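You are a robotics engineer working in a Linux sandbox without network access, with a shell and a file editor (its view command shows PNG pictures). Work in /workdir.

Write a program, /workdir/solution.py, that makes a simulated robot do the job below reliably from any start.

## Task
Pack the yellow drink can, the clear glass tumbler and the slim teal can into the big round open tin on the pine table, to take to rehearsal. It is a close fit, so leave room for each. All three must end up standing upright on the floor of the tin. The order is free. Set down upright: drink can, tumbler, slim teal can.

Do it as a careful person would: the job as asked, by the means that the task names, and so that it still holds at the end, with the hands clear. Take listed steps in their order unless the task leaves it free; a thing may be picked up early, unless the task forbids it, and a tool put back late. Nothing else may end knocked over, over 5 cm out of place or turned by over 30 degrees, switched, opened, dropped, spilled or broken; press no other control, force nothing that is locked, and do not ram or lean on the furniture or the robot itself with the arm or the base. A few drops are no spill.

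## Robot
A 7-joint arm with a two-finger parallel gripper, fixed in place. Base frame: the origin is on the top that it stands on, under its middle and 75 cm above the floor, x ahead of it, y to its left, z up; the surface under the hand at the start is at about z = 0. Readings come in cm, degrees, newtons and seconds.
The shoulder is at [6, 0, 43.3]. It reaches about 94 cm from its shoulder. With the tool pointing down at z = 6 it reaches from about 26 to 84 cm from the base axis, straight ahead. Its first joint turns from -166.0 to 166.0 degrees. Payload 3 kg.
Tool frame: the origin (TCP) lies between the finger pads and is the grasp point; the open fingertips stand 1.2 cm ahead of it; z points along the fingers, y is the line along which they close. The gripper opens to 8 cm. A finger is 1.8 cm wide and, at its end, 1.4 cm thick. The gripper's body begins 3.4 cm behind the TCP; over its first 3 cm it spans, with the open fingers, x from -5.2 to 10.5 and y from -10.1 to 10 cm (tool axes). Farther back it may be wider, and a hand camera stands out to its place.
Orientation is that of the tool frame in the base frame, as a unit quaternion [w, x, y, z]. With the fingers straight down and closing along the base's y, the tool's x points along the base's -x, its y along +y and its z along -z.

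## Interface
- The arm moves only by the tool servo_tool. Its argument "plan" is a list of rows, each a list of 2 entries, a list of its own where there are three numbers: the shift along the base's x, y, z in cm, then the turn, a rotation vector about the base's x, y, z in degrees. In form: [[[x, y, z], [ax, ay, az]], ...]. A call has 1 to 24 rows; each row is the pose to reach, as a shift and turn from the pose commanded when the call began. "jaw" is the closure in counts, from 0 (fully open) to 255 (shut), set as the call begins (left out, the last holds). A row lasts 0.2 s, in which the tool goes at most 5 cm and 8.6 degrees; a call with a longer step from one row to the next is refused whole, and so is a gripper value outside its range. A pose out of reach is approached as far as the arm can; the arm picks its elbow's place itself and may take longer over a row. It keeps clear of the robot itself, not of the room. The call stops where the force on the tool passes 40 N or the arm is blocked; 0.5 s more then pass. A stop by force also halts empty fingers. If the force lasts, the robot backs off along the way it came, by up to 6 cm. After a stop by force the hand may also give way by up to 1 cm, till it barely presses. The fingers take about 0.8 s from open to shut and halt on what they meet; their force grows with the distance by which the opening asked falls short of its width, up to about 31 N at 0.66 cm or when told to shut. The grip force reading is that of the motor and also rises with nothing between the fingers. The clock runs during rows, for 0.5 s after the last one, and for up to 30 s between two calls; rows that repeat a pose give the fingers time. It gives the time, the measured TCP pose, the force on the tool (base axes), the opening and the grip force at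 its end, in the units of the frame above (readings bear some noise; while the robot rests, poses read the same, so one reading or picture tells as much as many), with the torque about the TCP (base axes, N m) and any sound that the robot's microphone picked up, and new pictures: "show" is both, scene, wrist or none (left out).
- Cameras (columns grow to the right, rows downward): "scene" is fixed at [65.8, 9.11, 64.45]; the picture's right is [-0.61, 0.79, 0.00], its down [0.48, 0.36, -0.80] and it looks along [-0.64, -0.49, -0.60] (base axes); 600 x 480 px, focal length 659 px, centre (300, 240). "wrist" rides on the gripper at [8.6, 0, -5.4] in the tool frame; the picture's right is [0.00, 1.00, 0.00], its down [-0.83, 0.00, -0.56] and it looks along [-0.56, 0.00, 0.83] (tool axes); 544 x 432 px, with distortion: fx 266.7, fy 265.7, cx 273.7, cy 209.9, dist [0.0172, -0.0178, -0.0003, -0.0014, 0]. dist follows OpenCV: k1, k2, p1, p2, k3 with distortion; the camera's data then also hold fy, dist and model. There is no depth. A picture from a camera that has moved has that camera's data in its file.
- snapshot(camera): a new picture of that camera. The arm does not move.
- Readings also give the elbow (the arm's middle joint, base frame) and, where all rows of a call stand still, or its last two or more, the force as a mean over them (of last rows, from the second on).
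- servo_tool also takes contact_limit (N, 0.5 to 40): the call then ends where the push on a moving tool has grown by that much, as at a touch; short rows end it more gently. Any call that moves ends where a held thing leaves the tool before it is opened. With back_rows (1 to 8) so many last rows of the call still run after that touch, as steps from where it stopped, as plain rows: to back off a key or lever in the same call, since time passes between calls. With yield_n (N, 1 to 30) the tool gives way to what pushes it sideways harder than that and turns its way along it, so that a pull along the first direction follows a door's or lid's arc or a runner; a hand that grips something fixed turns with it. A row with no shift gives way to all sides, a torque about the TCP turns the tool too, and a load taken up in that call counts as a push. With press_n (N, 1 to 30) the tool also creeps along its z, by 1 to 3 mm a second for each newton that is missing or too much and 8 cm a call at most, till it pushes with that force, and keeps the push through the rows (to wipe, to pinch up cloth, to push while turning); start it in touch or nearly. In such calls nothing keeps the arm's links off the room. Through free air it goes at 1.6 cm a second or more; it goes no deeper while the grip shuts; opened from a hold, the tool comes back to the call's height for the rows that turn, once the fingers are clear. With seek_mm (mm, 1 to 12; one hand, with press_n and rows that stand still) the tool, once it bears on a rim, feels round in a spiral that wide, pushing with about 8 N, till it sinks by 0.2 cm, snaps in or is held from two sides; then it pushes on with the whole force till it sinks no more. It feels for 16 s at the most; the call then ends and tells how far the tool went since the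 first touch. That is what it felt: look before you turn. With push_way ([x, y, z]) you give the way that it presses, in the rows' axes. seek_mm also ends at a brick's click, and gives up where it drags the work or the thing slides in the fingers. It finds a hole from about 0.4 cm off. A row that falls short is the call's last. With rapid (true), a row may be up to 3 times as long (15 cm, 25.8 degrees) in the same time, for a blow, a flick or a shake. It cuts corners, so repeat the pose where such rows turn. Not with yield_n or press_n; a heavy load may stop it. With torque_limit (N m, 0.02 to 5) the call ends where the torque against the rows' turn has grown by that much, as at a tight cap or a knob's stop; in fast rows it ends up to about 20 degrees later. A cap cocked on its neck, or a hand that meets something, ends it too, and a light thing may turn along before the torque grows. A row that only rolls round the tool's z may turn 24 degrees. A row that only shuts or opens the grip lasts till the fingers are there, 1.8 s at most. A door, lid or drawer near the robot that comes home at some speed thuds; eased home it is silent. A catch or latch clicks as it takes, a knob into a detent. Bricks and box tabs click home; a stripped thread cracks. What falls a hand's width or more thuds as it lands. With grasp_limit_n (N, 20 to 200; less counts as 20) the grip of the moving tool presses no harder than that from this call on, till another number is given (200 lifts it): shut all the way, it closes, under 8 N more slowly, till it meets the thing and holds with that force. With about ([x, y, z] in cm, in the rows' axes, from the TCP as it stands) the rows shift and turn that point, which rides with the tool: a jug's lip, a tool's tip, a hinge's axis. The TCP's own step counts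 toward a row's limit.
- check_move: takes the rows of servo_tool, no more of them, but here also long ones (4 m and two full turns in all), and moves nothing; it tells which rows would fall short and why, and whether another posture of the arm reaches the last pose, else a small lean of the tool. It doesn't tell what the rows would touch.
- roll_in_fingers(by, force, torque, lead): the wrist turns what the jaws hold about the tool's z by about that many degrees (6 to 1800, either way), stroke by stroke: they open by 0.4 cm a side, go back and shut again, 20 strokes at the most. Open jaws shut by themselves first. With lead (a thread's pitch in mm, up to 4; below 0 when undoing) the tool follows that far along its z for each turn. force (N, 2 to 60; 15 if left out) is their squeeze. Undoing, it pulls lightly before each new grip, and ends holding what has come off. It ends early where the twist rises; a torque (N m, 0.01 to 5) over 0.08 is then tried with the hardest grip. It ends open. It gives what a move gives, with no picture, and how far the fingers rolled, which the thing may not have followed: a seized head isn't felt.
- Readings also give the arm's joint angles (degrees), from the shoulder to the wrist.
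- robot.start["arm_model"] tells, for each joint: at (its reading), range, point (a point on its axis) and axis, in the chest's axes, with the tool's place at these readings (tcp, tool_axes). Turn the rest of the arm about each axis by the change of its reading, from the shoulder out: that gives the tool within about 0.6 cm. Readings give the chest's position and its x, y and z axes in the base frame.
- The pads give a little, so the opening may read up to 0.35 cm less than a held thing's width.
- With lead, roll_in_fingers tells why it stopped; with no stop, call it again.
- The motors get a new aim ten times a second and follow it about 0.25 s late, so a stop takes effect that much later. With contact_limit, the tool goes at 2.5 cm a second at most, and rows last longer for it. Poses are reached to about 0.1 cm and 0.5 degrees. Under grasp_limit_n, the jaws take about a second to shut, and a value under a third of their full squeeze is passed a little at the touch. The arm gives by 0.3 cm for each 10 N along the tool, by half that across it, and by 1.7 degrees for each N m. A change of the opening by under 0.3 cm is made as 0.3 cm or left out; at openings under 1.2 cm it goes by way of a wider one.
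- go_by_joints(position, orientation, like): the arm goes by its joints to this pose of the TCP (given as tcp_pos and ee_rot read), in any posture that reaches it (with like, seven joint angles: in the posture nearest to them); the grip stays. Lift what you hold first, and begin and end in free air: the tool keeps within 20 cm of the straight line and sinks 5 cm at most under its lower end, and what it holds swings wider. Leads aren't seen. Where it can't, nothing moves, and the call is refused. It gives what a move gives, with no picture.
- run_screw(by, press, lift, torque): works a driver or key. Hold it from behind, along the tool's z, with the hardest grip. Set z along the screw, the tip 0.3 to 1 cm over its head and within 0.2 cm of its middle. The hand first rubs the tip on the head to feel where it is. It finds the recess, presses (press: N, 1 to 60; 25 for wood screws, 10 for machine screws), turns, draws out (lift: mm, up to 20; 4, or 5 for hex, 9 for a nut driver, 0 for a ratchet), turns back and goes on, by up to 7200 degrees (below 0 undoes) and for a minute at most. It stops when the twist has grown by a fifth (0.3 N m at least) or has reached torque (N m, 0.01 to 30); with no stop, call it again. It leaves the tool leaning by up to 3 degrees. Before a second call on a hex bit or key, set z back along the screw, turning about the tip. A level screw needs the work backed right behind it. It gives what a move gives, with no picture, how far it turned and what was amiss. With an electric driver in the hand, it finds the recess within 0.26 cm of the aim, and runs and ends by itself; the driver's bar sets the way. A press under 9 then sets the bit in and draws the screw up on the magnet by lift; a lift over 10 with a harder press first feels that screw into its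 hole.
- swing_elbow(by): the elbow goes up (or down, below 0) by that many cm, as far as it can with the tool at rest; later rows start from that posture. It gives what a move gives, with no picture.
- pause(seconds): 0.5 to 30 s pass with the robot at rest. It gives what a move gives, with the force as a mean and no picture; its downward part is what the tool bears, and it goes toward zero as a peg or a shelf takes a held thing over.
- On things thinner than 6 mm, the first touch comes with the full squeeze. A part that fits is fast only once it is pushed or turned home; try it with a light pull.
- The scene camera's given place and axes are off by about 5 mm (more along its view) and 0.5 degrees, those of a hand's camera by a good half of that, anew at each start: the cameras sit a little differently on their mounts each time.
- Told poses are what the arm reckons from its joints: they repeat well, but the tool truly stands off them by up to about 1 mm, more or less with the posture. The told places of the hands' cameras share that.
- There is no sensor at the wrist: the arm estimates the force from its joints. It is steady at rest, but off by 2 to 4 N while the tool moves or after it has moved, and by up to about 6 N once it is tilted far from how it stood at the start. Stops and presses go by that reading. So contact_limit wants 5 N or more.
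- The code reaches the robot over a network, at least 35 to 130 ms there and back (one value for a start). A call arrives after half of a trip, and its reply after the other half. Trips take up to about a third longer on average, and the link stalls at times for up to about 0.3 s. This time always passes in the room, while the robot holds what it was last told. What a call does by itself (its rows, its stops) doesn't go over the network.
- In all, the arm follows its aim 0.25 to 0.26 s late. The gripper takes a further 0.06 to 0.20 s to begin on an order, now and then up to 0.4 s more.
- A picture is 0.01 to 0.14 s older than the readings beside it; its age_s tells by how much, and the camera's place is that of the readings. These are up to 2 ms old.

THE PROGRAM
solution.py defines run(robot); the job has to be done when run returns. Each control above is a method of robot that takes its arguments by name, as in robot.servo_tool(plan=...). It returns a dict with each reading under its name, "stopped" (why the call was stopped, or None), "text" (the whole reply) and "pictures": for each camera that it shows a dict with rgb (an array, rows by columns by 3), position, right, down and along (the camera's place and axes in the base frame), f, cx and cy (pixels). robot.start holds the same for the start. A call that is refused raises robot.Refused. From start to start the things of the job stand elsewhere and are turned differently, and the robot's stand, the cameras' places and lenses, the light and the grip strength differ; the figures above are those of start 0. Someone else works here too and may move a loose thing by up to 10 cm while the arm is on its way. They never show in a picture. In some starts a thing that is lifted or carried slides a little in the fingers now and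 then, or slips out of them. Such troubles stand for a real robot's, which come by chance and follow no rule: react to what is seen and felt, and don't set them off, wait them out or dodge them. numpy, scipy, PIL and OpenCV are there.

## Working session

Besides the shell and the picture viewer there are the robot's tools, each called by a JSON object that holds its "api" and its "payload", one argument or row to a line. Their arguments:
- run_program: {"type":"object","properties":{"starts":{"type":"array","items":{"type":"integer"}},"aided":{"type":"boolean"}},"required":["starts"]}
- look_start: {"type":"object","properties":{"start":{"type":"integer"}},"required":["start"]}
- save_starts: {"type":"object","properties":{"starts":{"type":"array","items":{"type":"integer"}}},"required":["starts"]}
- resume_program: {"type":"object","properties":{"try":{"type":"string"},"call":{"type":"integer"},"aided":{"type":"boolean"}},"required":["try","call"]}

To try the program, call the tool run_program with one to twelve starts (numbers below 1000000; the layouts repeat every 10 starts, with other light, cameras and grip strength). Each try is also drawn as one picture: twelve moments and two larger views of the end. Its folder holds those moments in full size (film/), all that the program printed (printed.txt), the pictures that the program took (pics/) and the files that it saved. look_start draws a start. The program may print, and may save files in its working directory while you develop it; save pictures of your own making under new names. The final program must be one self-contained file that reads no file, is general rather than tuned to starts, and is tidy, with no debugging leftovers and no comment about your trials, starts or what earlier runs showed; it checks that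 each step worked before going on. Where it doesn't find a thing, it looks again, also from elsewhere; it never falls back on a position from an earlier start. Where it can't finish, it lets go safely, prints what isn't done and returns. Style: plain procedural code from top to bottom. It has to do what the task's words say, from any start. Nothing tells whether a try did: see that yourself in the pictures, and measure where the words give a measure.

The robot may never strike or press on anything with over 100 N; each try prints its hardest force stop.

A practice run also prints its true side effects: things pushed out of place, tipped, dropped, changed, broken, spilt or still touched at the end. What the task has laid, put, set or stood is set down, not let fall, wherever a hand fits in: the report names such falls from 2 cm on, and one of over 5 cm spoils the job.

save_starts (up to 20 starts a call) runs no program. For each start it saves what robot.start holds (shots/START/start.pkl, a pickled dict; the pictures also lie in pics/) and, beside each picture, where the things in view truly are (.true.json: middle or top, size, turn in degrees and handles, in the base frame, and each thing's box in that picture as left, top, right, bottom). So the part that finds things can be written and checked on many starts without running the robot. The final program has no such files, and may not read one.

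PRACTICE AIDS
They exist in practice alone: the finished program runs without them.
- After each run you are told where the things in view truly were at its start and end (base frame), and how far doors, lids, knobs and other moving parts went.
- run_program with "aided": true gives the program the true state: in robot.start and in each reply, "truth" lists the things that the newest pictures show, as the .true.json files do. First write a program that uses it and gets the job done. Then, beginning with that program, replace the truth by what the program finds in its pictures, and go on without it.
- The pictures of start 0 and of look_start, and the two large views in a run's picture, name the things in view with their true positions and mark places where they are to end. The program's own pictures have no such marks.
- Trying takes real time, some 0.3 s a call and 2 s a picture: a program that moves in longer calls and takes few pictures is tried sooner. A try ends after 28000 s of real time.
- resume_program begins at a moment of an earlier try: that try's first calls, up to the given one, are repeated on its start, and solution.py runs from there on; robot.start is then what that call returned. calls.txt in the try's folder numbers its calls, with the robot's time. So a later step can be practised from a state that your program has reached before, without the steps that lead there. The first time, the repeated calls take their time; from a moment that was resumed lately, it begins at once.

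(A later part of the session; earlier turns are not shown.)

View /workdir/runs/027_start86/film.png

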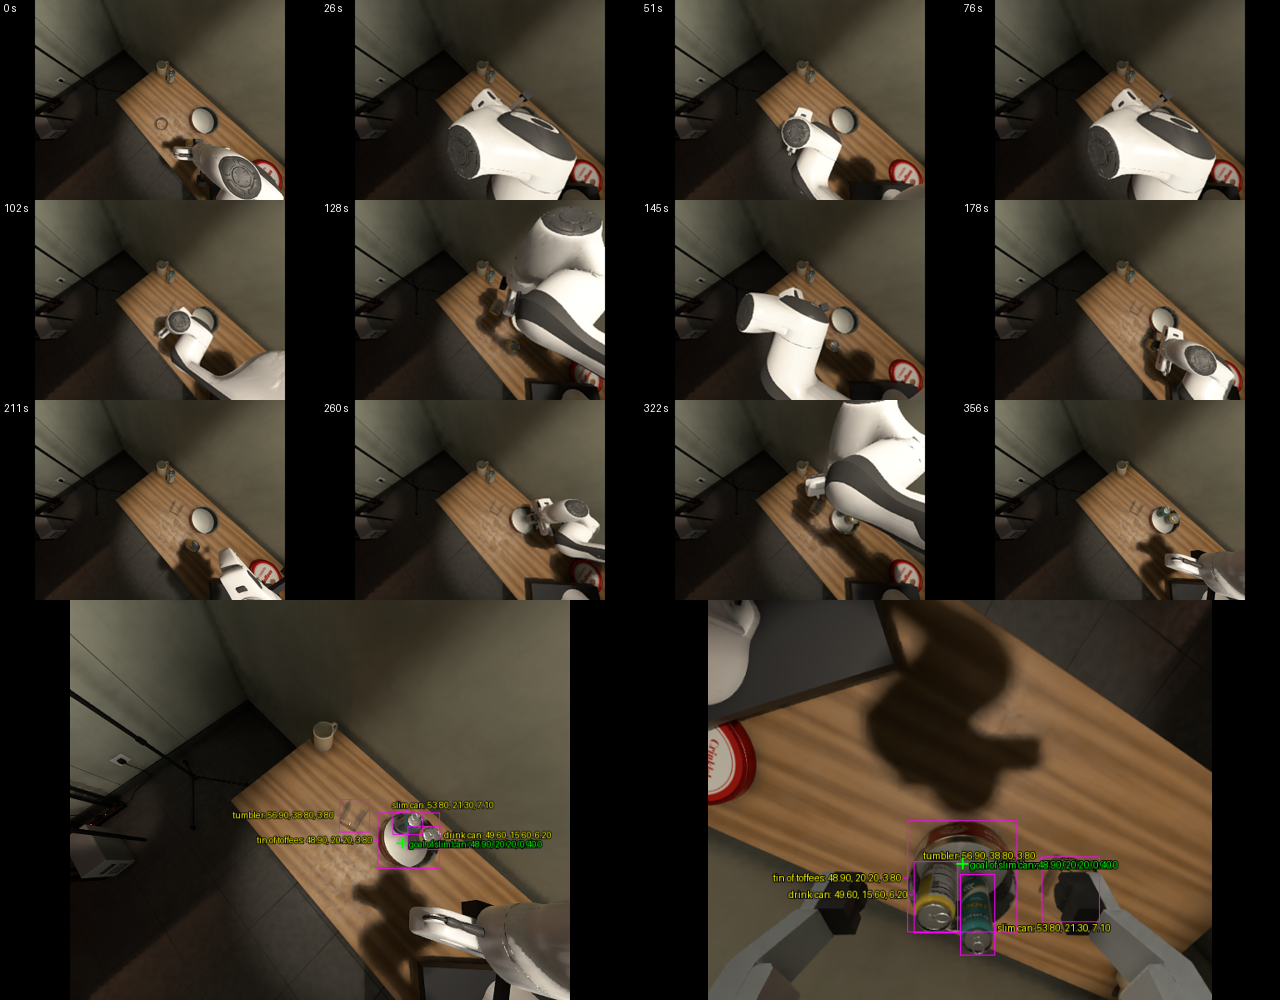

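```bash
cd /workdir/dev && ls && wc -l p*.py && cat p0_head.py p1_motion.py
```

```text
base.py
build.sh
cov.py
cov2.py
ed.py
f1.py
f10.py
f2.py
f3.py
f4.py
f5.py
f6.py
f7.py
f8.py
f9.py
fake.py
head.py
k1.py
k2.py
k3.py
logs.py
old_p1_motion.py
old_p3_plan.py
p0_head.py
p1_motion.py
p2_fit.py
p2_see.py
p2_table.py
p3_plan.py
p4_job.py
p9_aided.py
probe.py
rep.py
spy.py
t1.py
t2.py
t3.py
t4.py
t5.py
t6.py
t7.py
table.py
util.py
v1
vis1.py
   47 p0_head.py
  348 p1_motion.py
   42 p2_fit.py
  117 p2_see.py
   68 p2_table.py
  137 p3_plan.py
  251 p4_job.py
   82 p9_aided.py
   18 probe.py
 1110 total
"""Pack the tumbler, the drink can and the slim can upright into the round tin.

Lengths are in cm and angles in degrees, in the base frame. A pose is
[x, y, z, yaw, lean, roll]: with all three angles at zero the fingers point down
and close along y; a positive lean tips the fingers towards the hand camera.
"""
import cv2
import numpy as np
from scipy import ndimage
from scipy.optimize import least_squares
from scipy.spatial.transform import Rotation

SHOULDER = np.array([6.0, 0.0, 43.3])
PLINTH = np.array([[-19.5, -13.0], [15.5, 22.0]])
PLINTH_HEIGHT = 10.0
WRIST_RANGE = (23.0, 70.8)
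YAW_RANGE = (-100, 190)
LEANS = (-25, -15, 0, 10, 20, 28, 35, 41, 46)
PALM = 3.4
ROUNDS = 14
NO_WAY = 30.0
FREE_STEP, CARRY_STEP, TURN_STEP = 4.0, 2.5, 7.5
UP = np.array([0.0, 0.0, 1.0])

TIN, GLASS, CAN, SLIM, MUG = "tin", "tumbler", "drink can", "slim can", "mug"
ORDER = (GLASS, CAN, SLIM)
RADIUS = {TIN: 9.1, GLASS: 3.95, CAN: 3.3, SLIM: 2.65, MUG: 3.95}
HEIGHT = {TIN: 7.6, GLASS: 9.2, CAN: 11.5, SLIM: 13.4, MUG: 9.5}
RIM = {TIN: 9.0, GLASS: 3.87, CAN: 2.75, SLIM: 2.17, MUG: 3.8}
TIN_INSIDE = 8.75
TIN_FLOOR = 0.4
GLASS_TAPER = 3.5
OPENING = {GLASS: 4.0, CAN: 8.0, SLIM: 8.0}
RELEASE = {GLASS: 2.4, CAN: 8.0, SLIM: 7.0}
WIDTH = {GLASS: (0.15, 1.0), CAN: (6.1, 7.0), SLIM: (4.8, 5.7)}

# Where to look from: along the table, in from the wall, height, yaw towards the wall, lean.
STATIONS = (((32, 28, 34, 0, 35), (26, 20, 37, 30, 24), (46, 30, 35, 85, 28), (62, 38, 37, 85, 12),
             (62, 26, 37, 30, 12), (62, 26, 37, -30, 0), (58, 32, 37, -85, 36), (32, 32, 37, -85, 36)),
            ((38, 22, 29, -40, 35), (62, 38, 32, -60, 30), (66, 24, 28, 0, 15), (52, 36, 29, 60, 20),
             (34, 36, 34, 60, 15)))


class Trouble(Exception):
    """A step did not work out."""


# ---------------------------------------------------------------- geometry

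def heading(angle):
    return np.array([np.cos(np.radians(angle)), np.sin(np.radians(angle))])


def azimuth(point):
    return np.degrees(np.arctan2(point[1] - SHOULDER[1], point[0] - SHOULDER[0]))


def axes_of(poses):
    angles = np.asarray(poses, float)[..., 3:] + [0, 180, 0]
    return Rotation.from_euler("ZYX", angles, degrees=True).as_matrix()


def pose_of(reading):
    qw, qx, qy, qz = reading["ee_rot"]
    turn = Rotation.from_quat([qx, qy, qz, qw]) * Rotation.from_euler("y", 180, degrees=True)
    yaw, lean, roll = turn.as_euler("ZYX", degrees=True)
    wound = azimuth(reading["tcp_pos"]) - reading["joint angles"][6]
    yaw += 360 * round((wound - yaw) / 360)
    return np.array([*reading["tcp_pos"], yaw, lean, -roll])


def raised(pose, by):
    return pose + np.array([0, 0, by, 0, 0, 0])


def box_points(xs, ys, zs, step=0.8):
    lines = [np.linspace(a, b, int(np.ceil(abs(b - a) / step)) + 1) for a, b in (xs, ys, zs)]
    grid = np.stack(np.meshgrid(*lines, indexing="ij"), -1)
    skin = np.ones(grid.shape[:3], bool)
    skin[1:-1, 1:-1, 1:-1] = False
    return grid[skin]


def circle_points(middle, axis, radius, count):
    across = np.cross(axis, [0.0, 1.0, 0.0] if abs(axis[1]) < 0.9 else [1.0, 0.0, 0.0])
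    across /= np.linalg.norm(across)
    t = np.linspace(0, 2 * np.pi, count, endpoint=False)[:, None]
    return middle + radius * (np.cos(t) * across + np.sin(t) * np.cross(axis, across))


def hand_points(opening):
    """Points on the fingers, the hand, its cameras and the wrist, in the tool frame."""
    parts = [box_points((-2.3, 2.3), (-10.1, 10.1), (-4.2, -PALM)),
             box_points((-3.2, 3.2), (-10.3, 10.3), (-12.6, -7.0), 2.5),
             box_points((-5.2, -2.3), (-1.8, 1.8), (-8.0, -3.9), 1.4),
             box_points((6.7, 10.5), (-1.8, 1.8), (-7.6, -PALM), 1.3)]
    parts += [circle_points(-UP * back, UP, 6.0, 12) for back in (16, 21, 26, 30)]
    for side in (1, -1):
        inner = side * opening / 2
        parts.append(box_points((-0.9, 0.9), (inner, inner + side * 1.4), (-0.8, 1.2), 0.7))
        parts.append(box_points((-1.0, 1.0), (inner + side * 0.6, inner + side * 2.4), (-PALM, -1.8), 1.0))
    return np.vstack(parts)


def load_points(load):
    """Points on a held thing, in the tool frame."""
    name = load["name"]
    return np.vstack([circle_points(load["top"] - load["axis"] * depth, load["axis"], RADIUS[name], 16)
                      for depth in np.linspace(0, HEIGHT[name], 5)])


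def wrist_distance(poses):
    """How far the middle of the wrist is from the shoulder."""
    way = axes_of(poses)[..., 2]
    flange = np.asarray(poses)[..., :3] - 20.7 * way - SHOULDER
    along = np.sum(flange * way, -1)
    aside = np.linalg.norm(flange - along[..., None] * way, axis=-1)
    return np.hypot(along, aside - 8.8)


def in_range(poses, slack=0.0):
    distance = wrist_distance(poses)
    return (distance > WRIST_RANGE[0] - slack) & (distance < WRIST_RANGE[1] + slack / 2)


def into_range(pose):
    """The pose, shifted as little as needed towards or away from the base to be in reach."""
    if in_range(pose):
        return pose
    shifts = np.array(sorted(np.arange(-30, 30.1, 0.5), key=abs))
    shifts = shifts[shifts > 14 - np.linalg.norm(pose[:2] - SHOULDER[:2])]
    options = np.tile(pose, (len(shifts), 1))
    options[:, :2] += shifts[:, None] * heading(azimuth(pose))
    return options[np.argmax(in_range(options))]


def table_spot(table, distance, back):
    """The point this far along the table and this far in from the wall."""
    return SHOULDER[:2] + table["along"] * distance + table["out"] * (table["wall"] - back)


def wall_gap(table, points):
    return table["wall"] - (points[..., :2] - SHOULDER[:2]) @ table["out"]


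def edge_gap(table, points):
    """How far the points are inside the table's front edge and far end."""
    offset = points[..., :2] - SHOULDER[:2]
    return np.minimum(offset @ table["out"] - table["front"], table["far"] - offset @ table["along"])


def in_base(poses, points):
    """For each pose, these tool points in the base frame."""
    poses = np.atleast_2d(poses)
    return poses[:, None, :3] + points @ axes_of(poses).transpose(0, 2, 1)


def is_in_tin(places, name):
    return (name != TIN and TIN in places and name in places
            and np.linalg.norm(places[name] - places[TIN]) < TIN_INSIDE - RADIUS[name] + 1.0)


def height_of(places, name):
    return HEIGHT[name] + (TIN_FLOOR if is_in_tin(places, name) else 0.0)


def surroundings(world, points, but=()):
    """For the plinth and each thing on the table: how far beside it the points are, and its height."""
    xy = points[..., :2]
    found = [(np.linalg.norm(np.maximum(np.maximum(PLINTH[0] - xy, xy - PLINTH[1]), 0), axis=-1), PLINTH_HEIGHT)]
    for name, place in world["places"].items():
        if name not in but:
            aside = np.linalg.norm(xy - place, axis=-1) - RADIUS[name]
            if name == TIN:
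                aside = np.maximum(aside, TIN_INSIDE - RADIUS[TIN] - aside)
            found.append((np.maximum(aside, 0), height_of(world["places"], name)))
    return found


def clearance(world, poses, points, but=()):
    """For each pose, the gap between these tool points and everything around them."""
    points = in_base(poses, points)
    gap = np.minimum(wall_gap(world["table"], points), np.linalg.norm(points[..., :2] - SHOULDER[:2], axis=-1) - 8.5)
    for aside, height in surroundings(world, points, but):
        gap = np.minimum(gap, np.hypot(aside, np.maximum(points[..., 2] - height, 0)))
    return gap.min(1)


def arm_at(model, joints):
    """Points on the joints' axes, these axes, and the tool's place and axes, at these joint angles."""
    turns = Rotation.from_rotvec(np.array(model["axis"]) * (joints - model["at"])[:, None], degrees=True)
    turn, shift, points, pivots = np.eye(3), SHOULDER - model["point"][0], [], []
    for point, axis, own in zip(np.array(model["point"]), model["axis"], turns.as_matrix()):
        points.append(turn @ point + shift)
        pivots.append(turn @ axis)
        shift = shift + turn @ (point - own @ point)
        turn = turn @ own
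    return np.array(points), np.array(pivots), turn @ model["tcp"] + shift, turn @ np.transpose(model["tool_axes"])


def elbow_swing(points):
    """How far the elbow is beside the upright plane through shoulder and wrist."""
    return abs((points[3] - SHOULDER)[:2] @ heading(azimuth(points[4]) + 90))


def rehearse(world, poses, leeway):
    """Whether the arm, moving its joints as little as it can, stays in a good posture along these poses."""
    model, joints = world["model"], np.array(world["reading"]["joint angles"], float)
    low, high = np.transpose(model["range"])

    def margins():
        points, pivots = arm_at(model, joints)[:2]
        arm = np.array([points[2], points[3], points[4] - 38 * pivots[4], points[4], points[6]])
        return np.r_[joints - low - 1, high - 1 - joints, 16 * leeway - elbow_swing(points),
                     wall_gap(world["table"], arm) - [12, 12, 12, 6, 6]]

    least = np.minimum(margins() - np.r_[np.full(14, 0.5), 6, np.full(5, 1.0)], 0)
    for pose, axes in zip(poses, axes_of(poses)):
        before = joints.copy()
        for _ in range(2):
            points, pivots, tcp, tool = arm_at(model, joints)
            jacobian = np.vstack([np.cross(pivots, tcp - points).T / 100, pivots.T])
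            error = np.r_[(pose[:3] - tcp) / 100, Rotation.from_matrix(axes @ tool.T).as_rotvec()]
            joints += np.degrees(jacobian.T @ np.linalg.solve(jacobian @ jacobian.T + 1e-5 * np.eye(6), error))
        if np.abs(joints - before).max() > 25 * leeway or np.abs(error[:3]).max() > 0.01 or (margins() < least).any():
            return False
    return True


# ---------------------------------------------------------------- moving

def here(world):
    return pose_of(world["reading"])


def spread(path, step, turn):
    """Poses along the path, at most this step and turn apart, easing in and out."""
    path = np.array(path)
    legs = np.diff(path, axis=0)
    size = np.maximum(np.linalg.norm(legs[:, :3], axis=1) / step, np.abs(legs[:, 3:]).sum(1) / turn)
    ends = np.r_[0, np.cumsum(size + 1e-6)]
    count = int(np.ceil(ends[-1])) + 2
    pace = np.minimum(np.minimum(np.arange(count), np.arange(count)[::-1]) + 1, 3.0)
    while pace.sum() < 3 * ends[-1]:
        pace = np.insert(pace, len(pace) // 2, pace.max() if len(pace) > 4 else pace.max() + 1)
    marks = np.cumsum(pace) / pace.sum() * ends[-1]
    return np.column_stack([np.interp(marks, ends, column) for column in path.T])


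def rows_for(start, poses):
    """Plan rows from the start pose; the turn runs on past half a circle."""
    turns = Rotation.from_matrix(axes_of(poses) @ axes_of(start).T).as_rotvec(degrees=True)
    rows, last = [], np.zeros(3)
    for pose, turn in zip(poses, turns):
        other = turn * (1 - 360 / max(np.linalg.norm(turn), 1e-9))
        last = min(turn, other, key=lambda t: np.linalg.norm(t - last))
        rows.append([(pose[:3] - start[:3]).tolist(), last.tolist()])
    return rows


def follow(world, path, step, **options):
    """Run through the poses of the path. Returns why the arm stopped, or None."""
    poses = spread([here(world), *path], step, TURN_STEP)
    for part in np.array_split(poses, int(np.ceil(len(poses) / 22))):
        world["reading"] = world["robot"].servo_tool(plan=rows_for(here(world), part), **options)
        if world["reading"]["stopped"]:
            return world["reading"]["stopped"]
    return None


def set_opening(world, opening):
    jaw = int(round(255 * (1 - np.clip(opening / 8.0, 0, 1))))
    world["reading"] = world["robot"].servo_tool(plan=[[[0, 0, 0], [0, 0, 0]]], jaw=jaw)
    return world["reading"]["gripper_width"]


def arm_can_follow(world, path, leeway):
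    start = here(world)
    poses = spread([start, *path], 2.5, TURN_STEP)
    if not rehearse(world, poses, leeway):
        return False
    poses = poses[np.unique(np.linspace(0, len(poses) - 1, 24).round().astype(int))]
    try:
        return "fall short" not in world["robot"].check_move(plan=rows_for(start, poses))["text"]
    except world["robot"].Refused:
        return False


def carried_points(world):
    points = hand_points(world["reading"]["gripper_width"])
    return np.vstack([points, load_points(world["load"])]) if world["load"] else points


def aloft(world, poses, points):
    """The poses, raised till the tool points pass over all near them. A load is kept as low as that allows."""
    points = in_base(poses, points)
    rise = (4.0 if world["load"] else 16.5) - points[..., 2].min(1)
    gone = np.linalg.norm(poses[:, :2] - poses[0, :2], axis=1)[:, None]
    for aside, height in surroundings(world, points):
        short = height + (1.7 if world["load"] else 2.5) - points[..., 2]
        near = np.minimum(4.0, np.where(short[0] > 0, aside[0], 9).min() - 0.2 + 0.4 * gone)
        rise = np.maximum(rise, np.where(aside <= np.maximum(near, 0), short, 0).max(1))
    z = poses[:, 2] + np.maximum(rise, 0)
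    steps = np.arange(len(poses))
    z = (z - 2.0 * np.maximum(np.abs(steps - steps[:, None]) - 1, 0)).max(1)
    lifted = [raised(pose, level - pose[2]) for pose, level in zip(poses, z)]
    first = np.argmax(in_range(poses, 0.5))
    return lifted[:first] + [into_range(pose) for pose in lifted[first:]]


def upwards(pose, by):
    """Poses straight up from this one, as far as the arm's reach lets them be."""
    return [into_range(raised(pose, z)) for z in np.linspace(0, by, 1 + max(int(np.ceil(by / 2)), 0))[1:]]


def ways_to(world, goal):
    """Corner poses of several ways to the goal. With a load, some turn the hand before they reach the tin."""
    start, table = here(world), world["table"]
    away = start.copy()
    away[:2] += 10 * table["along"] - 8 * table["out"]
    ways = [[start, goal], [start, away, goal]]
    for distance, back in ((48, 26), (40, 32), (58, 26), (50, 36)):
        via = np.r_[table_spot(table, distance, back), (start[2] + goal[2]) / 2]
        ways.append([start, np.r_[via, (start[3:] + goal[3:]) / 2], goal])
        ways.append([start, np.r_[via, start[3:]], np.r_[via, goal[3:]], goal])
    if world["load"] and TIN in world["places"]:
        offset = in_base(goal, world["load"]["top"][None])[0, 0, :2] - goal[:2]
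        for angle in range(0, 360, 24):
            beside = world["places"][TIN] + (RADIUS[TIN] + RADIUS[world["load"]["name"]] + 6) * heading(angle)
            ways.append([start, np.r_[beside - offset, goal[2:]], goal])
    return ways


def hazard(world, route):
    """How bad this route is for a load that may slip: its length, its height, and what it passes over."""
    points = in_base(spread([here(world), *route], CARRY_STEP, TURN_STEP), load_points(world["load"]))
    over = sum((aside.min(1) < 1.0).astype(float) for aside, _ in surroundings(world, points))
    brink = edge_gap(world["table"], points.mean(1)) < 5.0
    return np.sum(over + 2.0 * brink + 0.06 + 0.012 * points[..., 2].min(1))


def find_route(world, path, leeway):
    """A clear route to above the path's first pose and the descent to it, if the arm can go on through the path."""
    start, goal, points = here(world), path[0], carried_points(world)

    def over_the_top(way):
        route = aloft(world, np.vstack([start, spread(way, 2.5, 10)]), points)
        rise = route[0][2] - start[2]
        return upwards(start, rise if rise > 1.5 else 0) + route[1:]

    routes = map(over_the_top, ways_to(world, goal))
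    if world["load"]:
        routes = sorted(routes, key=lambda route: hazard(world, route))
    needed = min(1.3, clearance(world, [start, goal], points).min() - 0.3)
    for route in routes:
        descent = [*upwards(goal, route[-1][2] - goal[2])[::-1], goal]
        if (clearance(world, route + descent, points).min() >= needed
                and arm_can_follow(world, [*route, *descent, *path[1:]], leeway)):
            return route, descent
    return None


def reachable(world, paths, count=1):
    """Number, route and descent for the first few of these paths that have one; awkward postures come last."""
    found = []
    for leeway in (1.0, 1.8):
        for number, path in enumerate(paths):
            route = find_route(world, path, leeway)
            if route:
                found.append((number, *route))
            if len(found) == count:
                break
        if found:
            break
    return found


def move(world, path, step, **options):
    """Follow the path to its end."""
    stopped = follow(world, path, step, **options)
    if stopped:
        raise Trouble(stopped)


def straighten_arm(world, pose):
    """In free air: go to this pose by the joints, with the elbow over the line from shoulder to wrist."""
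    qx, qy, qz, qw = Rotation.from_matrix(axes_of(pose)).as_quat().tolist()
    like = np.array([azimuth(pose), 0, 0, 140, 0, 50 + pose[4], azimuth(pose) - pose[3]])
    try:
        world["reading"] = world["robot"].go_by_joints(position=pose[:3].tolist(), orientation=[qw, qx, qy, qz],
                                                       like=like.tolist())
    except world["robot"].Refused:
        world["reading"] = world["robot"].swing_elbow(by=10)
```

```bash
cd /workdir/dev && cat p2_table.py p2_see.py p2_fit.py
```

```text
# ---------------------------------------------------------------- seeing

def project(camera, points):
    """Column, row and depth of points in a camera's picture."""
    offset = np.asarray(points, float) - camera["position"]
    depth = offset @ camera["along"]
    x = offset @ camera["right"] / np.maximum(depth, 0.01)
    y = offset @ camera["down"] / np.maximum(depth, 0.01)
    if camera.get("dist") is not None:
        k1, k2, p1, p2, k3 = camera["dist"]
        r2 = np.minimum(x * x + y * y, 2.2)
        gain = 1 + r2 * (k1 + r2 * (k2 + r2 * k3))
        x, y = (x * gain + 2 * p1 * x * y + p2 * (r2 + 2 * x * x),
                y * gain + 2 * p2 * x * y + p1 * (r2 + 2 * y * y))
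    return camera["cx"] + camera["f"] * x, camera["cy"] + camera.get("fy", camera["f"]) * y, depth


def top_view(camera, image, z, xs, ys):
    x, y = np.meshgrid(xs, ys)
    u, v, depth = project(camera, np.stack([x, y, np.full_like(x, z)], -1))
    rows, columns = image.shape[:2]
    seen = (depth > 2) & (u > 2) & (u < columns - 3) & (v > 2) & (v < rows - 3)
    return cv2.remap(image, u.astype(np.float32), v.astype(np.float32), cv2.INTER_LINEAR), seen


def find_table(cameras):
    """The table's direction, from its grain and edges, where it ends, and spots of bare wood on it."""
    xs, ys = np.arange(-45, 115, 0.5), np.arange(-105, 105, 0.5)
    wood, grain = np.zeros((len(ys), len(xs)), bool), np.zeros(180)
    for camera in cameras:
        image, seen = top_view(camera, cv2.GaussianBlur(camera["rgb"].astype(np.float32), (0, 0), 1), 0, xs, ys)
        log = np.log(image + 4)
        warmth = log[..., 0] - log[..., 2]
        hue = (log[..., 0] - log[..., 1]) / np.maximum(warmth, 0.05)
        lit = seen & (image[..., 0] > 45) & (hue > 0.2) & (hue < 0.7)
        if lit.sum() < 2000:
            continue
        mask = ndimage.binary_opening(lit & (warmth > max(0.5, 0.72 * np.percentile(warmth[lit], 90))), iterations=4)
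        wood |= mask
        gy, gx = np.gradient(ndimage.gaussian_filter(log[..., 0], 1.3))
        near = ndimage.binary_dilation(mask, iterations=2) & ndimage.binary_erosion(seen, iterations=4)
        grain += np.bincount(np.round(np.degrees(np.arctan2(gy, gx))[near]).astype(int) % 180,
                             np.minimum(np.hypot(gx, gy)[near], 0.02), 180)
    if wood.sum() < 2000:
        return None
    labels, count = ndimage.label(ndimage.binary_dilation(wood, iterations=8))
    rows, columns = np.nonzero(wood & (labels == 1 + np.argmax(ndimage.sum(wood, labels, range(1, count + 1)))))
    points = np.column_stack([xs[columns], ys[rows]]) - SHOULDER[:2]
    marks = np.arange(-150, 150, 0.2)

    def slope(direction):
        return ndimage.gaussian_filter1d(np.histogram(points @ direction, marks)[0].astype(float), 4, order=1)

    rough = np.argmax(ndimage.gaussian_filter1d(grain, 2, mode="wrap"))
    out = max(heading(rough + np.arange(-4.1, 4.2, 0.4)).T, key=lambda direction: np.sum(slope(direction) ** 2))
    if np.percentile(points @ out, [0.3, 99.7]).sum() < 0:
        out = -out
    along = np.array([-out[1], out[0]])
    if np.mean(points @ along) < 0:
        along = -along
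    front, wall = np.percentile(points @ out, [0.3, 99.7])
    wall = min(wall, marks[np.argmin(slope(out) * (marks[1:] > wall - 6))])
    near, far = np.percentile(points @ along, [0.3, 99.7])
    rows, columns = np.nonzero(ndimage.distance_transform_edt(wood)[::6, ::6] > 16)
    bare = np.column_stack([xs[6 * columns], ys[6 * rows]])
    return {"out": out, "along": along, "wall": wall, "front": front, "near": near, "far": far, "bare": bare}


def own_parts(reading, load):
    """The hand's parts that the hand camera sees, each as points in the base frame."""
    half = reading["gripper_width"] / 2
    parts = [box_points((-2.3, 2.3), (-6, 6), (-3.6, -PALM))]
    for side in (1, -1):
        parts.append(box_points((-1, 1), (side * half, side * (half + 1.5)), (-1, 1.3)))
        parts.append(np.vstack([box_points((-1.1, 1.1), (side * half, side * (half + 1.5)), (-1.1, -1)),
                                box_points((-1.2, 1.2), (side * half, side * (half + 2.9)), (-3.6, -2.6))]))
    if load:
        parts.append(load_points(load))
    pose = pose_of(reading)
    return [pose[:3] + part @ axes_of(pose).T for part in parts]


def make_view(camera, hidden=()):
    """A picture made ready: log brightness, colour maps, and which pixels the hand does not hide."""
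    rgb = camera["rgb"].astype(np.float32)
    free = np.full(rgb.shape[:2], 1, np.uint8)
    for part in hidden:
        u, v, _ = project(camera, part)
        cv2.fillConvexPoly(free, cv2.convexHull(np.column_stack([u, v]).astype(np.int32)), 0)
    free = cv2.erode(free, np.ones((13, 13), np.uint8))
    smooth = np.log(cv2.GaussianBlur(rgb, (0, 0), 1.2) + 4)
    red, yellow = smooth[..., 0] - smooth[..., 1], smooth[..., 1] - smooth[..., 2]
    woody = (smooth[..., 0] > 4.1) & (red > 0.15) & (yellow > 0.25) & (np.abs(yellow - red - 0.1) < 0.35)
    if woody.sum() > 3000:
        woody &= red + yellow > 0.75 * np.percentile((red + yellow)[woody], 90)
        red, yellow = red - np.median(red[woody]) + 0.36, yellow - np.median(yellow[woody]) + 0.5
    colours = {CAN: (yellow - red - 0.35) / 0.2 * (yellow > 0.6), SLIM: (-0.08 - red) / 0.15,
               MUG: (0.28 - red) / 0.05 * (red > 0.03) * (yellow > 0.15) * (yellow < 0.5)}
    return {**camera, "free": free, "log": np.log(cv2.GaussianBlur(rgb, (0, 0), 0.7) + 12),
            "colours": {name: np.clip(value, 0, 1).astype(np.float32) for name, value in colours.items()}}


def sample(view, image, points):
    """The image's values at a grid of points, and where these are in plain sight."""
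    u, v, depth = project(view, points)
    u, v = np.where(depth > 2, u, -9).astype(np.float32), v.astype(np.float32)
    return (cv2.remap(image, u, v, cv2.INTER_LINEAR, borderMode=cv2.BORDER_REPLICATE),
            cv2.remap(view["free"], u, v, cv2.INTER_NEAREST))


def rim_map(view, points, step, name, faint):
    """For each point of a plane grid: how well edges trace a circle round it, and how much of that is in sight."""
    log, seen = sample(view, view["log"], points)
    gx, gy = cv2.Sobel(log, cv2.CV_32F, 1, 0, scale=1 / 8), cv2.Sobel(log, cv2.CV_32F, 0, 1, scale=1 / 8)
    c, s, energy = [cv2.GaussianBlur(a.mean(-1), (0, 0), 0.8) for a in (gx * gx - gy * gy, 2 * gx * gy, gx * gx + gy * gy)]
    seen = cv2.erode(seen, np.ones((5, 5), np.uint8))
    weight, slant = np.hypot(c, s) / (energy + faint ** 2) * seen, np.arctan2(s, c)
    reach = int(RIM[name] / step) + 3
    y, x = np.mgrid[-reach:reach + 1, -reach:reach + 1]
    ring, bearing = np.exp(-((np.hypot(x, y) - RIM[name] / step) ** 2)), np.arctan2(y, x)
    ring /= ring.sum()

    def around(image, kernel):
        return cv2.filter2D(image.astype(np.float32), -1, kernel.astype(np.float32), borderType=cv2.BORDER_CONSTANT)

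    score = sum(around(weight * wave(k * slant), ring * wave(2 * k * bearing))
                for k in (1, 2) for wave in (np.cos, np.sin)) / 2
    if name == TIN:
        # The tin's inside mirrors false rims; the true one parts grey metal from warm wood.
        wx, wy = gx[..., 0] - gx[..., 2], gy[..., 0] - gy[..., 2]
        scale = seen / np.sqrt(wx * wx + wy * wy + (1.5 * faint) ** 2)
        score = 0.3 * score + around(wx * scale, ring * np.cos(bearing)) + around(wy * scale, ring * np.sin(bearing))
    return score, around(seen, ring)


def colour_share(views, colour, points_for):
    """How much of what the views show at these points has the colour of that thing."""
    total, area = 0.0, 1e-6
    for view in views:
        values, seen = sample(view, view["colours"][colour], points_for(view))
        total += np.sum(values * seen)
        area += np.sum(seen)
    return total / area


def side_colour(views, name, place, colour):
    """The share of a colour on the side of a can that stands here."""
    def side(view):
        facing = np.degrees(np.arctan2(*(view["position"][:2] - place)[::-1]))
        ring = place + 0.93 * RADIUS[name] * heading(facing + np.linspace(-75, 75, 16)).T
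        return np.array([np.column_stack([ring, np.full(16, z)]) for z in HEIGHT[name] - np.linspace(0.9, 6, 12)])

    return colour_share(views, colour, side)


def creaminess(views, place):
    """The share of the mug's colour inside a rim at this place; through the tumbler the table shows."""
    mouth = np.array([circle_points(np.array([*place, HEIGHT[GLASS]]), UP, r, 24) for r in (0.8, 1.6, 2.3, 3.0)])
    return colour_share(views, MUG, lambda view: mouth)


def table_grid(table, z, step):
    along = np.arange(table["near"] - 12, table["far"] + 12, step)
    out = np.arange(table["front"] - 12, table["wall"] + 12, step)
    xy = SHOULDER[:2] + along[None, :, None] * table["along"] + out[:, None, None] * table["out"]
    return np.dstack([xy, np.full(xy.shape[:2], z)])


def candidates(views, table, name):
    """Places on the table where the views agree on this thing's rim, with their scores."""
    step = 0.2
    points = table_grid(table, HEIGHT[name] - 0.1, step)
    total, sight = 0.0, 0.0
    for view in views:
        score, seen = rim_map(view, points, step, name, 0.05)
        total = total + cv2.dilate(score, np.ones((5, 5), np.uint8))
        sight = sight + seen
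    score = ndimage.gaussian_filter(total / (sight + 0.7), 1)
    edge = int(12 / step)
    score[:edge], score[-edge:], score[:, :edge], score[:, -edge:] = 0, 0, 0, 0
    peaks = np.argwhere((score == ndimage.maximum_filter(score, 15)) & (score > 0.05))
    peaks = sorted(map(tuple, peaks), key=lambda k: -score[k])[:12]
    return [(float(score[k]), points[k][:2]) for k in peaks]


def fit_rim(view, name, place, z, search):
    """The middle of the rim near this place, with its score and the share of it in sight."""
    step = max(0.05, 0.9 * np.linalg.norm(view["position"] - [*place, z]) / view["f"])
    reach = int((RIM[name] + search) / step) + 6
    y, x = np.mgrid[-reach:reach + 1, -reach:reach + 1] * step
    score, seen = rim_map(view, np.dstack([place[0] + x, place[1] + y, np.full(x.shape, z - 0.1)]), step, name, 0.09)
    peak = np.unravel_index(np.argmax(np.where(np.hypot(x, y) <= search, score, -1)), x.shape)
    weight = np.maximum(score - 0.9 * score[peak], 0) * (np.hypot(x - x[peak], y - y[peak]) < 3.5 * step) + 1e-12
    middle = place + np.array([np.sum(weight * x), np.sum(weight * y)]) / np.sum(weight)
    return middle, float(score[peak] / max(seen[peak], 0.3)), float(seen[peak])


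def remounted(camera, mount):
    """The camera, shifted and turned in its own axes by the six numbers of the mount."""
    axes = np.column_stack([camera["right"], camera["down"], camera["along"]])
    right, down, along = (axes @ Rotation.from_rotvec(mount[3:], degrees=True).as_matrix()).T
    return {**camera, "position": camera["position"] + axes @ mount[:3], "right": right, "down": down, "along": along}


def calibrate(views, places):
    """How the hand camera truly sits, and where the things stand, such that all views agree."""
    names = list(places)
    heights = {name: height_of(places, name) for name in names}
    sightings = []
    for view in views:
        for k, name in enumerate(names):
            middle, score, seen = fit_rim(view, name, places[name], heights[name], 1.2)
            if seen > 0.7 and score > 0.2:
                sightings.append((view, k, np.array(project(view, [*middle, heights[name]])[:2])))

    def misfit(x):
        errors = [x[:3] / 0.25, x[3:6] / 0.3, (x[6:] - np.ravel(list(places.values()))) / 2]
        for view, k, pixel in sightings:
            point = [*x[6 + 2 * k:8 + 2 * k], heights[names[k]]]
            error = (np.array(project(remounted(view, x[:6]), point)[:2]) - pixel) / 0.7
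            errors.append(error / (1 + error @ error / 4) ** 0.25)
        return np.concatenate(errors)

    x = least_squares(misfit, np.r_[np.zeros(6), np.ravel(list(places.values()))]).x
    return x[:6], dict(zip(names, x[6:].reshape(-1, 2)))
```

```bash
cd /workdir/dev && cat p3_plan.py p4_job.py
```

```text
# ---------------------------------------------------------------- choosing grips and places

def yaws_at(point, step=10):
    return azimuth(point) + np.arange(YAW_RANGE[0], YAW_RANGE[1] + 1, step)


def shortfall(gap, wanted):
    return np.maximum(wanted - gap, 0) / wanted


def best_first(options):
    return sorted(options, key=lambda option: option[0])


def grip_pose(name, place, top, yaw, lean, side):
    """Where the tool goes to take a can by its body, or the tumbler by its wall on one side."""
    tip = np.radians(abs(lean))
    rim = RADIUS[name] if name == GLASS else RIM[name] + 0.1
    depth = np.clip((PALM - 0.45 - rim * np.sin(tip)) / np.cos(tip), 0.7, 2.4)
    spot = place + heading(yaw + 90) * side * (RIM[GLASS] - 0.15)
    return np.array([*spot, top - depth, yaw, lean, side * GLASS_TAPER])


def load_from(name, pose, top, axis):
    """Where a thing with this top and axis sits in the tool frame."""
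    axes = axes_of(pose)
    return {"name": name, "top": axes.T @ (top - pose[:3]), "axis": axes.T @ axis}


def grip_options(world, name):
    """Costs and ways (yaw, lean, side) to take a standing thing, the best first."""
    place = world["places"][name]
    top = height_of(world["places"], name)
    sides, leans = ((1, -1), LEANS[:-1]) if name == GLASS else ((0,), LEANS)
    options = [(yaw, lean, side) for yaw in yaws_at(place) for lean in leans for side in sides]
    poses = np.array([grip_pose(name, place, top, *option) for option in options])
    usable = in_range(poses) & in_range(raised(poses, 6))
    options, poses = np.array(options)[usable], poses[usable]
    if not len(poses):
        return []
    gap = clearance(world, poses, hand_points(OPENING[name]), but=[name])
    wrist = wrist_distance(raised(poses, 14))
    cost = (np.maximum(poses[:, 4], -2.5 * poses[:, 4]) / (10 if name == GLASS else 25) + 6 * shortfall(gap, 2.5) ** 2
            + 3 * shortfall(wrist - 18, 8) + shortfall(72 - wrist_distance(poses), 4)
            + np.abs(poses[:, 3] - azimuth(place) - 20) / 250)
    return [(cost[k], tuple(options[k])) for k in np.argsort(cost) if gap[k] > 0.4]


def upright_pose(load, spot, base, yaw):
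    """The tool pose that holds the load upright with its foot at this spot and height."""
    axis = load["axis"]
    pose = np.array([0, 0, 0, yaw, np.degrees(np.arcsin(axis[0])), np.degrees(np.arctan2(-axis[1], -axis[2]))])
    pose[:3] = np.array([*spot, base + HEIGHT[load["name"]]]) - axes_of(pose) @ load["top"]
    return pose


def arrangements(places, moved):
    """Spots in the tin for this thing and all that are still outside, with the least gap that each choice leaves."""
    middle = places[TIN]
    todo = [name for name in ORDER if name == moved or not is_in_tin(places, name)]
    fixed = {name: places[name] - middle for name in ORDER if name not in todo}

    def gaps(flat):
        spots = {**fixed, **dict(zip(todo, flat.reshape(-1, 2)))}
        found = [TIN_INSIDE - RADIUS[name] - np.linalg.norm(spots[name]) for name in todo]
        found += [np.linalg.norm(spots[a] - spots[b]) - RADIUS[a] - RADIUS[b]
                  for a in ORDER for b in ORDER if a < b and (a in todo or b in todo)]
        return np.array(found)

    found = []
    for angle in range(0, 360, 20 if not fixed else 60):
        for sense in (1, -1):
            guess = np.ravel([4.5 * heading(angle + sense * 120 * k) for k in range(len(todo))])
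            flat = least_squares(lambda f: np.r_[np.exp(-3 * gaps(f)), 0.002 * (f - guess)], guess).x
            if all(np.abs(flat - other).max() > 0.3 for _, other in found):
                found.append((gaps(flat).min(), flat))
    best = max(gap for gap, _ in found)
    return [(gap, dict(zip(todo, middle + flat.reshape(-1, 2)))) for gap, flat in found if gap > best - 0.2]


def set_down_options(world, load, spot, base):
    """Costs and poses for standing the load at the spot, for every usable yaw."""
    name = load["name"]
    poses = np.array([upright_pose(load, spot, base, yaw) for yaw in yaws_at(spot, 15)])
    gap = clearance(world, poses, hand_points(RELEASE[name]), but=[name])
    wrist = wrist_distance(raised(poses, 13))
    cost = (6 * shortfall(gap, 2.0) ** 2 + 4 * shortfall(wrist - 20, 7)
            + np.abs(poses[:, 3] - azimuth(spot) - 20) / 250 + np.abs(poses[:, 3] - here(world)[3]) / 400)
    usable = (gap > 0.3) & in_range(poses) & in_range(raised(poses, 13), 1.0)
    return [(cost[k], poses[k]) for k in np.argsort(cost) if usable[k]]


def likely_loads(world, name):
    """For each lean and side that the thing can be taken with: the least cost, and how it then sits in the hand."""
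    place, top, loads = world["places"][name], height_of(world["places"], name), {}
    for cost, option in grip_options(world, name):
        if option[1:] not in loads:
            loads[option[1:]] = cost, load_from(name, grip_pose(name, place, top, *option), np.r_[place, top], UP)
    return loads


def tin_spots(world, name):
    """The best spots for this thing, from the tin's middle, with the cost of packing the rest round it."""
    places = world["places"]
    later = {other: likely_loads(world, other).values() for other in ORDER
             if other != name and other in places and not is_in_tin(places, other)}
    found = []
    for gap, spots in arrangements(places, name):
        future, cost = {**world, "places": {**places, name: spots[name]}}, -5 * gap
        for other, loads in later.items():
            cost += min((grip + own for grip, load in loads
                         for own, _ in set_down_options(future, load, spots[other], TIN_FLOOR)), default=NO_WAY)
            cost += 0.03 * np.linalg.norm(places[other] - spots[other])
            future["places"][other] = spots[other]
        if gap > 0.1:
            found.append((cost, spots[name] - places[TIN]))
    return best_first(found)[:20]


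def packing_options(world, load, spots):
    """Costs and poses that stand the load on one of these spots in the tin, the best first."""
    return best_first((cost + own, pose) for cost, spot in spots
                      for own, pose in set_down_options(world, load, world["places"][TIN] + spot, TIN_FLOOR)[:4])


def parking_options(world, load):
    """Costs and poses that stand the load on bare table, near by and in easy reach, the best first."""
    table, spots = world["table"], world["table"]["bare"]
    cost = (np.linalg.norm(spots - here(world)[:2], axis=1) / 25
            + np.abs(np.linalg.norm(spots - SHOULDER[:2], axis=1) - 50) / 12
            + 4 * shortfall(wall_gap(table, spots), 18) + 4 * shortfall(edge_gap(table, spots), 15))
    for name, place in world["places"].items():
        cost += 20 * shortfall(np.linalg.norm(spots - place, axis=1) - RADIUS[name], 11) ** 2
    return best_first((cost[k] + own, pose) for k in np.argsort(cost)[:10]
                      for own, pose in set_down_options(world, load, spots[k], 0.0)[:3])


# ---------------------------------------------------------------- finding the things

def look(world):
    """The hand camera's view, once the arm is at rest."""
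    reading = world["reading"] = world["robot"].servo_tool(plan=[[[0, 0, 0], [0, 0, 0]]], show="wrist")
    return make_view(reading["pictures"]["wrist"], own_parts(reading, world["load"]))


def locate_table(world):
    """Find the table in the first pictures, or else with the hand turned on the spot."""
    start, cameras = here(world), list(world["reading"]["pictures"].values())
    for turn in (0, 50, -50, None):
        table = find_table(cameras)
        if table or turn is None:
            return table
        follow(world, [into_range(np.array([*start[:2], 35, azimuth(start) + turn, 30, 0]))], FREE_STEP)
        cameras += [look(world), world["robot"].snapshot(camera="scene")["pictures"]["scene"]]


def identify(views, scene, table):
    """Where the tin and the other things stand, by their rims and colours."""
    places = {}

    def likely(name, least):
        for score, place in candidates([scene, *views], table, name):
            inside = is_in_tin({**places, name: place}, name)
            if score > least and all(np.linalg.norm(place - places[other]) > RADIUS[name] + RADIUS[other] - 1.0
                                     for other in places if not (inside and other == TIN)):
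                yield place, inside

    for place, _ in likely(TIN, 0.35):
        places.setdefault(TIN, place)
    for name, other, least in ((CAN, SLIM, 0.1), (SLIM, CAN, 0.04)):
        for place, _ in likely(name, 0.24):
            if side_colour(views, name, place, name) > max(least, 0.7 * side_colour(views, name, place, other)):
                places.setdefault(name, place)
    for place, inside in likely(GLASS, 0.28):
        places.setdefault(GLASS if inside or creaminess(views, place) < 0.6 else MUG, place)
    return places


def station_pose(table, distance, back, z, yaw, lean):
    direction = azimuth(SHOULDER[:2] + table["along"])
    side = np.sign(heading(direction + 90) @ table["out"])
    return np.array([*table_spot(table, distance, back), z, direction + side * yaw, lean, 0])


def survey(world):
    """Look the table over, from more sides while something is missing, and note where everything is."""
    set_opening(world, 8)
    views, places = [], {}
    for stations in STATIONS:
        poses = [station_pose(world["table"], *station) for station in stations]
        for pose in poses:
            for _, route, descent in reachable(world, [[pose]]):
                move(world, route + descent, FREE_STEP)
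                if not views and abs(world["reading"]["joint angles"][2]) > 20:
                    straighten_arm(world, here(world))
                views.append(look(world))
        if not views:
            straighten_arm(world, poses[0])
            raise Trouble("the arm found no way over the table")
        scene = make_view(world["robot"].snapshot(camera="scene")["pictures"]["scene"])
        world["table"] = find_table([scene, *views]) or world["table"]
        places = identify(views, scene, world["table"])
        if all(name in places for name in (TIN, *ORDER)):
            break
    if not places:
        raise Trouble("nothing is seen on the table")
    world["mount"], world["places"] = calibrate(views, places)
    world["packed"] = [name for name in world["packed"] if is_in_tin(world["places"], name)]


def find_again(world, view, name, search):
    """Where the thing stands in this view, within this distance of where it was; None if it isn't there."""
    places = world["places"]
    place, score, seen = fit_rim(remounted(view, world["mount"]), name, places[name], height_of(places, name), search)
    if score < 0.3 or seen < 0.4:
        return None
    return (place + places[name]) / 2 if np.linalg.norm(place - places[name]) < 0.5 else place


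# ---------------------------------------------------------------- the steps

def holds(world):
    """Whether the opening of the fingers shows that the load is between them."""
    load = world["load"]
    return bool(load) and WIDTH[load["name"]][0] < world["reading"]["gripper_width"] < WIDTH[load["name"]][1]


def pick_up(world, name, options):
    """Go above the thing for the best of these grips, make sure of its place, and close the fingers on it."""
    set_opening(world, OPENING[name])
    places = world["places"]
    top = height_of(places, name)
    grips = [grip_pose(name, places[name], top, *option) for _, option in options[:30]]
    found = reachable(world, [[raised(grip, 6), grip, *upwards(grip, 12)] for grip in grips])
    if not found:
        world["refusals"][name] += 1
        raise Trouble(f"no way to take the {name}")
    number, route, descent = found[0]
    move(world, route + descent, FREE_STEP)
    place = find_again(world, look(world), name, 2.0)
    if place is None:
        raise Trouble(f"the {name} is no longer where it was")
    grip = grip_pose(name, place, top, *options[number][1])
    move(world, [raised(grip, 5), grip], 1.5, contact_limit=8)
    set_opening(world, 0)
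    world["packed"] = [other for other in world["packed"] if other != name]
    world["load"] = load_from(name, here(world), np.array([*place, top]), UP)
    if not holds(world):
        raise Trouble(f"the fingers missed the {name}")
    del places[name]


def carry(world, options):
    """Carry the load to above the best of these poses that the arm can take, and return that pose."""
    name = world["load"]["name"]
    found = reachable(world, [[pose] for _, pose in options[:30]], 5)
    if not found:
        raise Trouble(f"no way to set the {name} down")
    number, route, _ = min(found, key=lambda way: options[way[0]][0] + 0.1 * hazard(world, way[1]))
    stopped = follow(world, route, CARRY_STEP)
    if stopped or not holds(world):
        raise Trouble(stopped if holds(world) else f"the {name} slipped out")
    return options[number][1]


def set_down(world, pose):
    """Lower the load till it stands, let go of it and draw the hand up."""
    load = world["load"]
    name = load["name"]
    move(world, [np.r_[pose[:2], here(world)[2], pose[3:]]], 1.0)
    follow(world, [raised(pose, 2.0)], 2.0, contact_limit=8)
    for _ in range(6):
        before = here(world)[2]
        if not holds(world):
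            raise Trouble(f"the {name} slipped out")
        stopped = follow(world, [np.r_[pose[:2], max(before - 3.0, pose[2] - 0.9), pose[3:]]], 0.25, contact_limit=5)
        if stopped and before - here(world)[2] < 0.15:
            break
    if not stopped or "blocked" in stopped or here(world)[2] - pose[2] > 2.6:
        raise Trouble(f"the {name} does not come to stand")
    set_opening(world, RELEASE[name])
    world["load"] = None
    world["places"][name] = in_base(here(world), load["top"][None])[0, 0, :2]
    move(world, upwards(here(world), 14), 2.5)


def park(world):
    """Stand the load on the table."""
    set_down(world, carry(world, parking_options(world, world["load"])))


def pack(world, name):
    """Take the thing and stand it in the tin."""
    places, spots = world["places"], tin_spots(world, name)
    onward = {hold: min((cost for cost, _ in packing_options(world, load, spots)), default=3 * NO_WAY)
              for hold, (_, load) in likely_loads(world, name).items()}
    pick_up(world, name, best_first((cost + onward[grip[1:]], grip) for cost, grip in grip_options(world, name)))
    for _ in range(3):
        pose = carry(world, packing_options(world, world["load"], spots))
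        view = look(world)
        middle = find_again(world, view, TIN, 12)
        if middle is None:
            raise Trouble("the tin is no longer where it was")
        shift = middle - places[TIN]
        for other in [TIN] + [other for other in ORDER if is_in_tin(places, other)]:
            places[other] = places[other] + shift
        if np.linalg.norm(shift) < 1.0:
            break
    else:
        raise Trouble("the tin does not stay put")
    set_down(world, pose + np.r_[shift, 0, 0, 0, 0])
    world["packed"].append(name)
    view = look(world)
    for other in (TIN, *world["packed"]):
        place = find_again(world, view, other, 1.2)
        if place is not None:
            places[other] = place
        elif other == name:
            raise Trouble(f"the {name} is not seen where it was set down")


def next_thing(world):
    """What to pack next: the lowest thing that is waiting, or a packed one that leaves the others no room."""
    places = world["places"]
    waiting = [name for name in ORDER if name in places and name not in world["packed"] and world["refusals"][name] < 3]
    if TIN not in places or not waiting:
        return None

    def room(name):
        return max(gap for gap, _ in arrangements(places, name))

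    return waiting[0] if room(waiting[0]) > 0.2 else max([waiting[0], *world["packed"]], key=room)


def make_way(world, name):
    """Stand aside what hinders the hand: taller things in the tin, and neighbours where no grip was found."""
    places = world["places"]
    for other in reversed(ORDER):
        if other != name and other in places:
            taller = is_in_tin(places, other) and HEIGHT[other] > HEIGHT[name]
            close = world["refusals"][name] > 0 and np.linalg.norm(places[other] - places[name]) < 12
            if taller or close:
                pick_up(world, other, grip_options(world, other))
                park(world)


def let_go(world):
    """Lower what is still held till it rests, then open the fingers and draw the hand up."""
    if holds(world):
        foot = in_base(here(world), load_points(world["load"]))[..., 2].min()
        follow(world, [raised(here(world), -foot - 0.5)], 0.4, contact_limit=5)
    world["load"] = None
    set_opening(world, max(world["reading"]["gripper_width"] + 1.5, 2.4))
    if here(world)[2] < 20:
        follow(world, upwards(here(world), 21 - here(world)[2]), 2.0, contact_limit=12)


def run(robot):
    world = {"robot": robot, "reading": robot.start, "model": robot.start["arm_model"], "places": {},
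             "packed": [], "load": None, "refusals": dict.fromkeys(ORDER, 0)}
    world["table"] = locate_table(world)
    if not world["table"]:
        print("Not done: the table is not found, so nothing is packed.")
        return
    troubled = False
    for _ in range(ROUNDS):
        try:
            if holds(world):
                park(world)
            elif troubled:
                let_go(world)
            troubled = False
            survey(world)
            if not next_thing(world):
                break
            for _ in ORDER:
                name = next_thing(world)
                if name:
                    make_way(world, name)
                    pack(world, name)
        except (Trouble, robot.Refused) as trouble:
            print(f"Trying again: {trouble}")
            troubled = True
    if troubled:
        let_go(world)
    for name in ORDER:
        if name not in world["packed"]:
            print(f"Not done: the {name} does not stand in the tin.")
```

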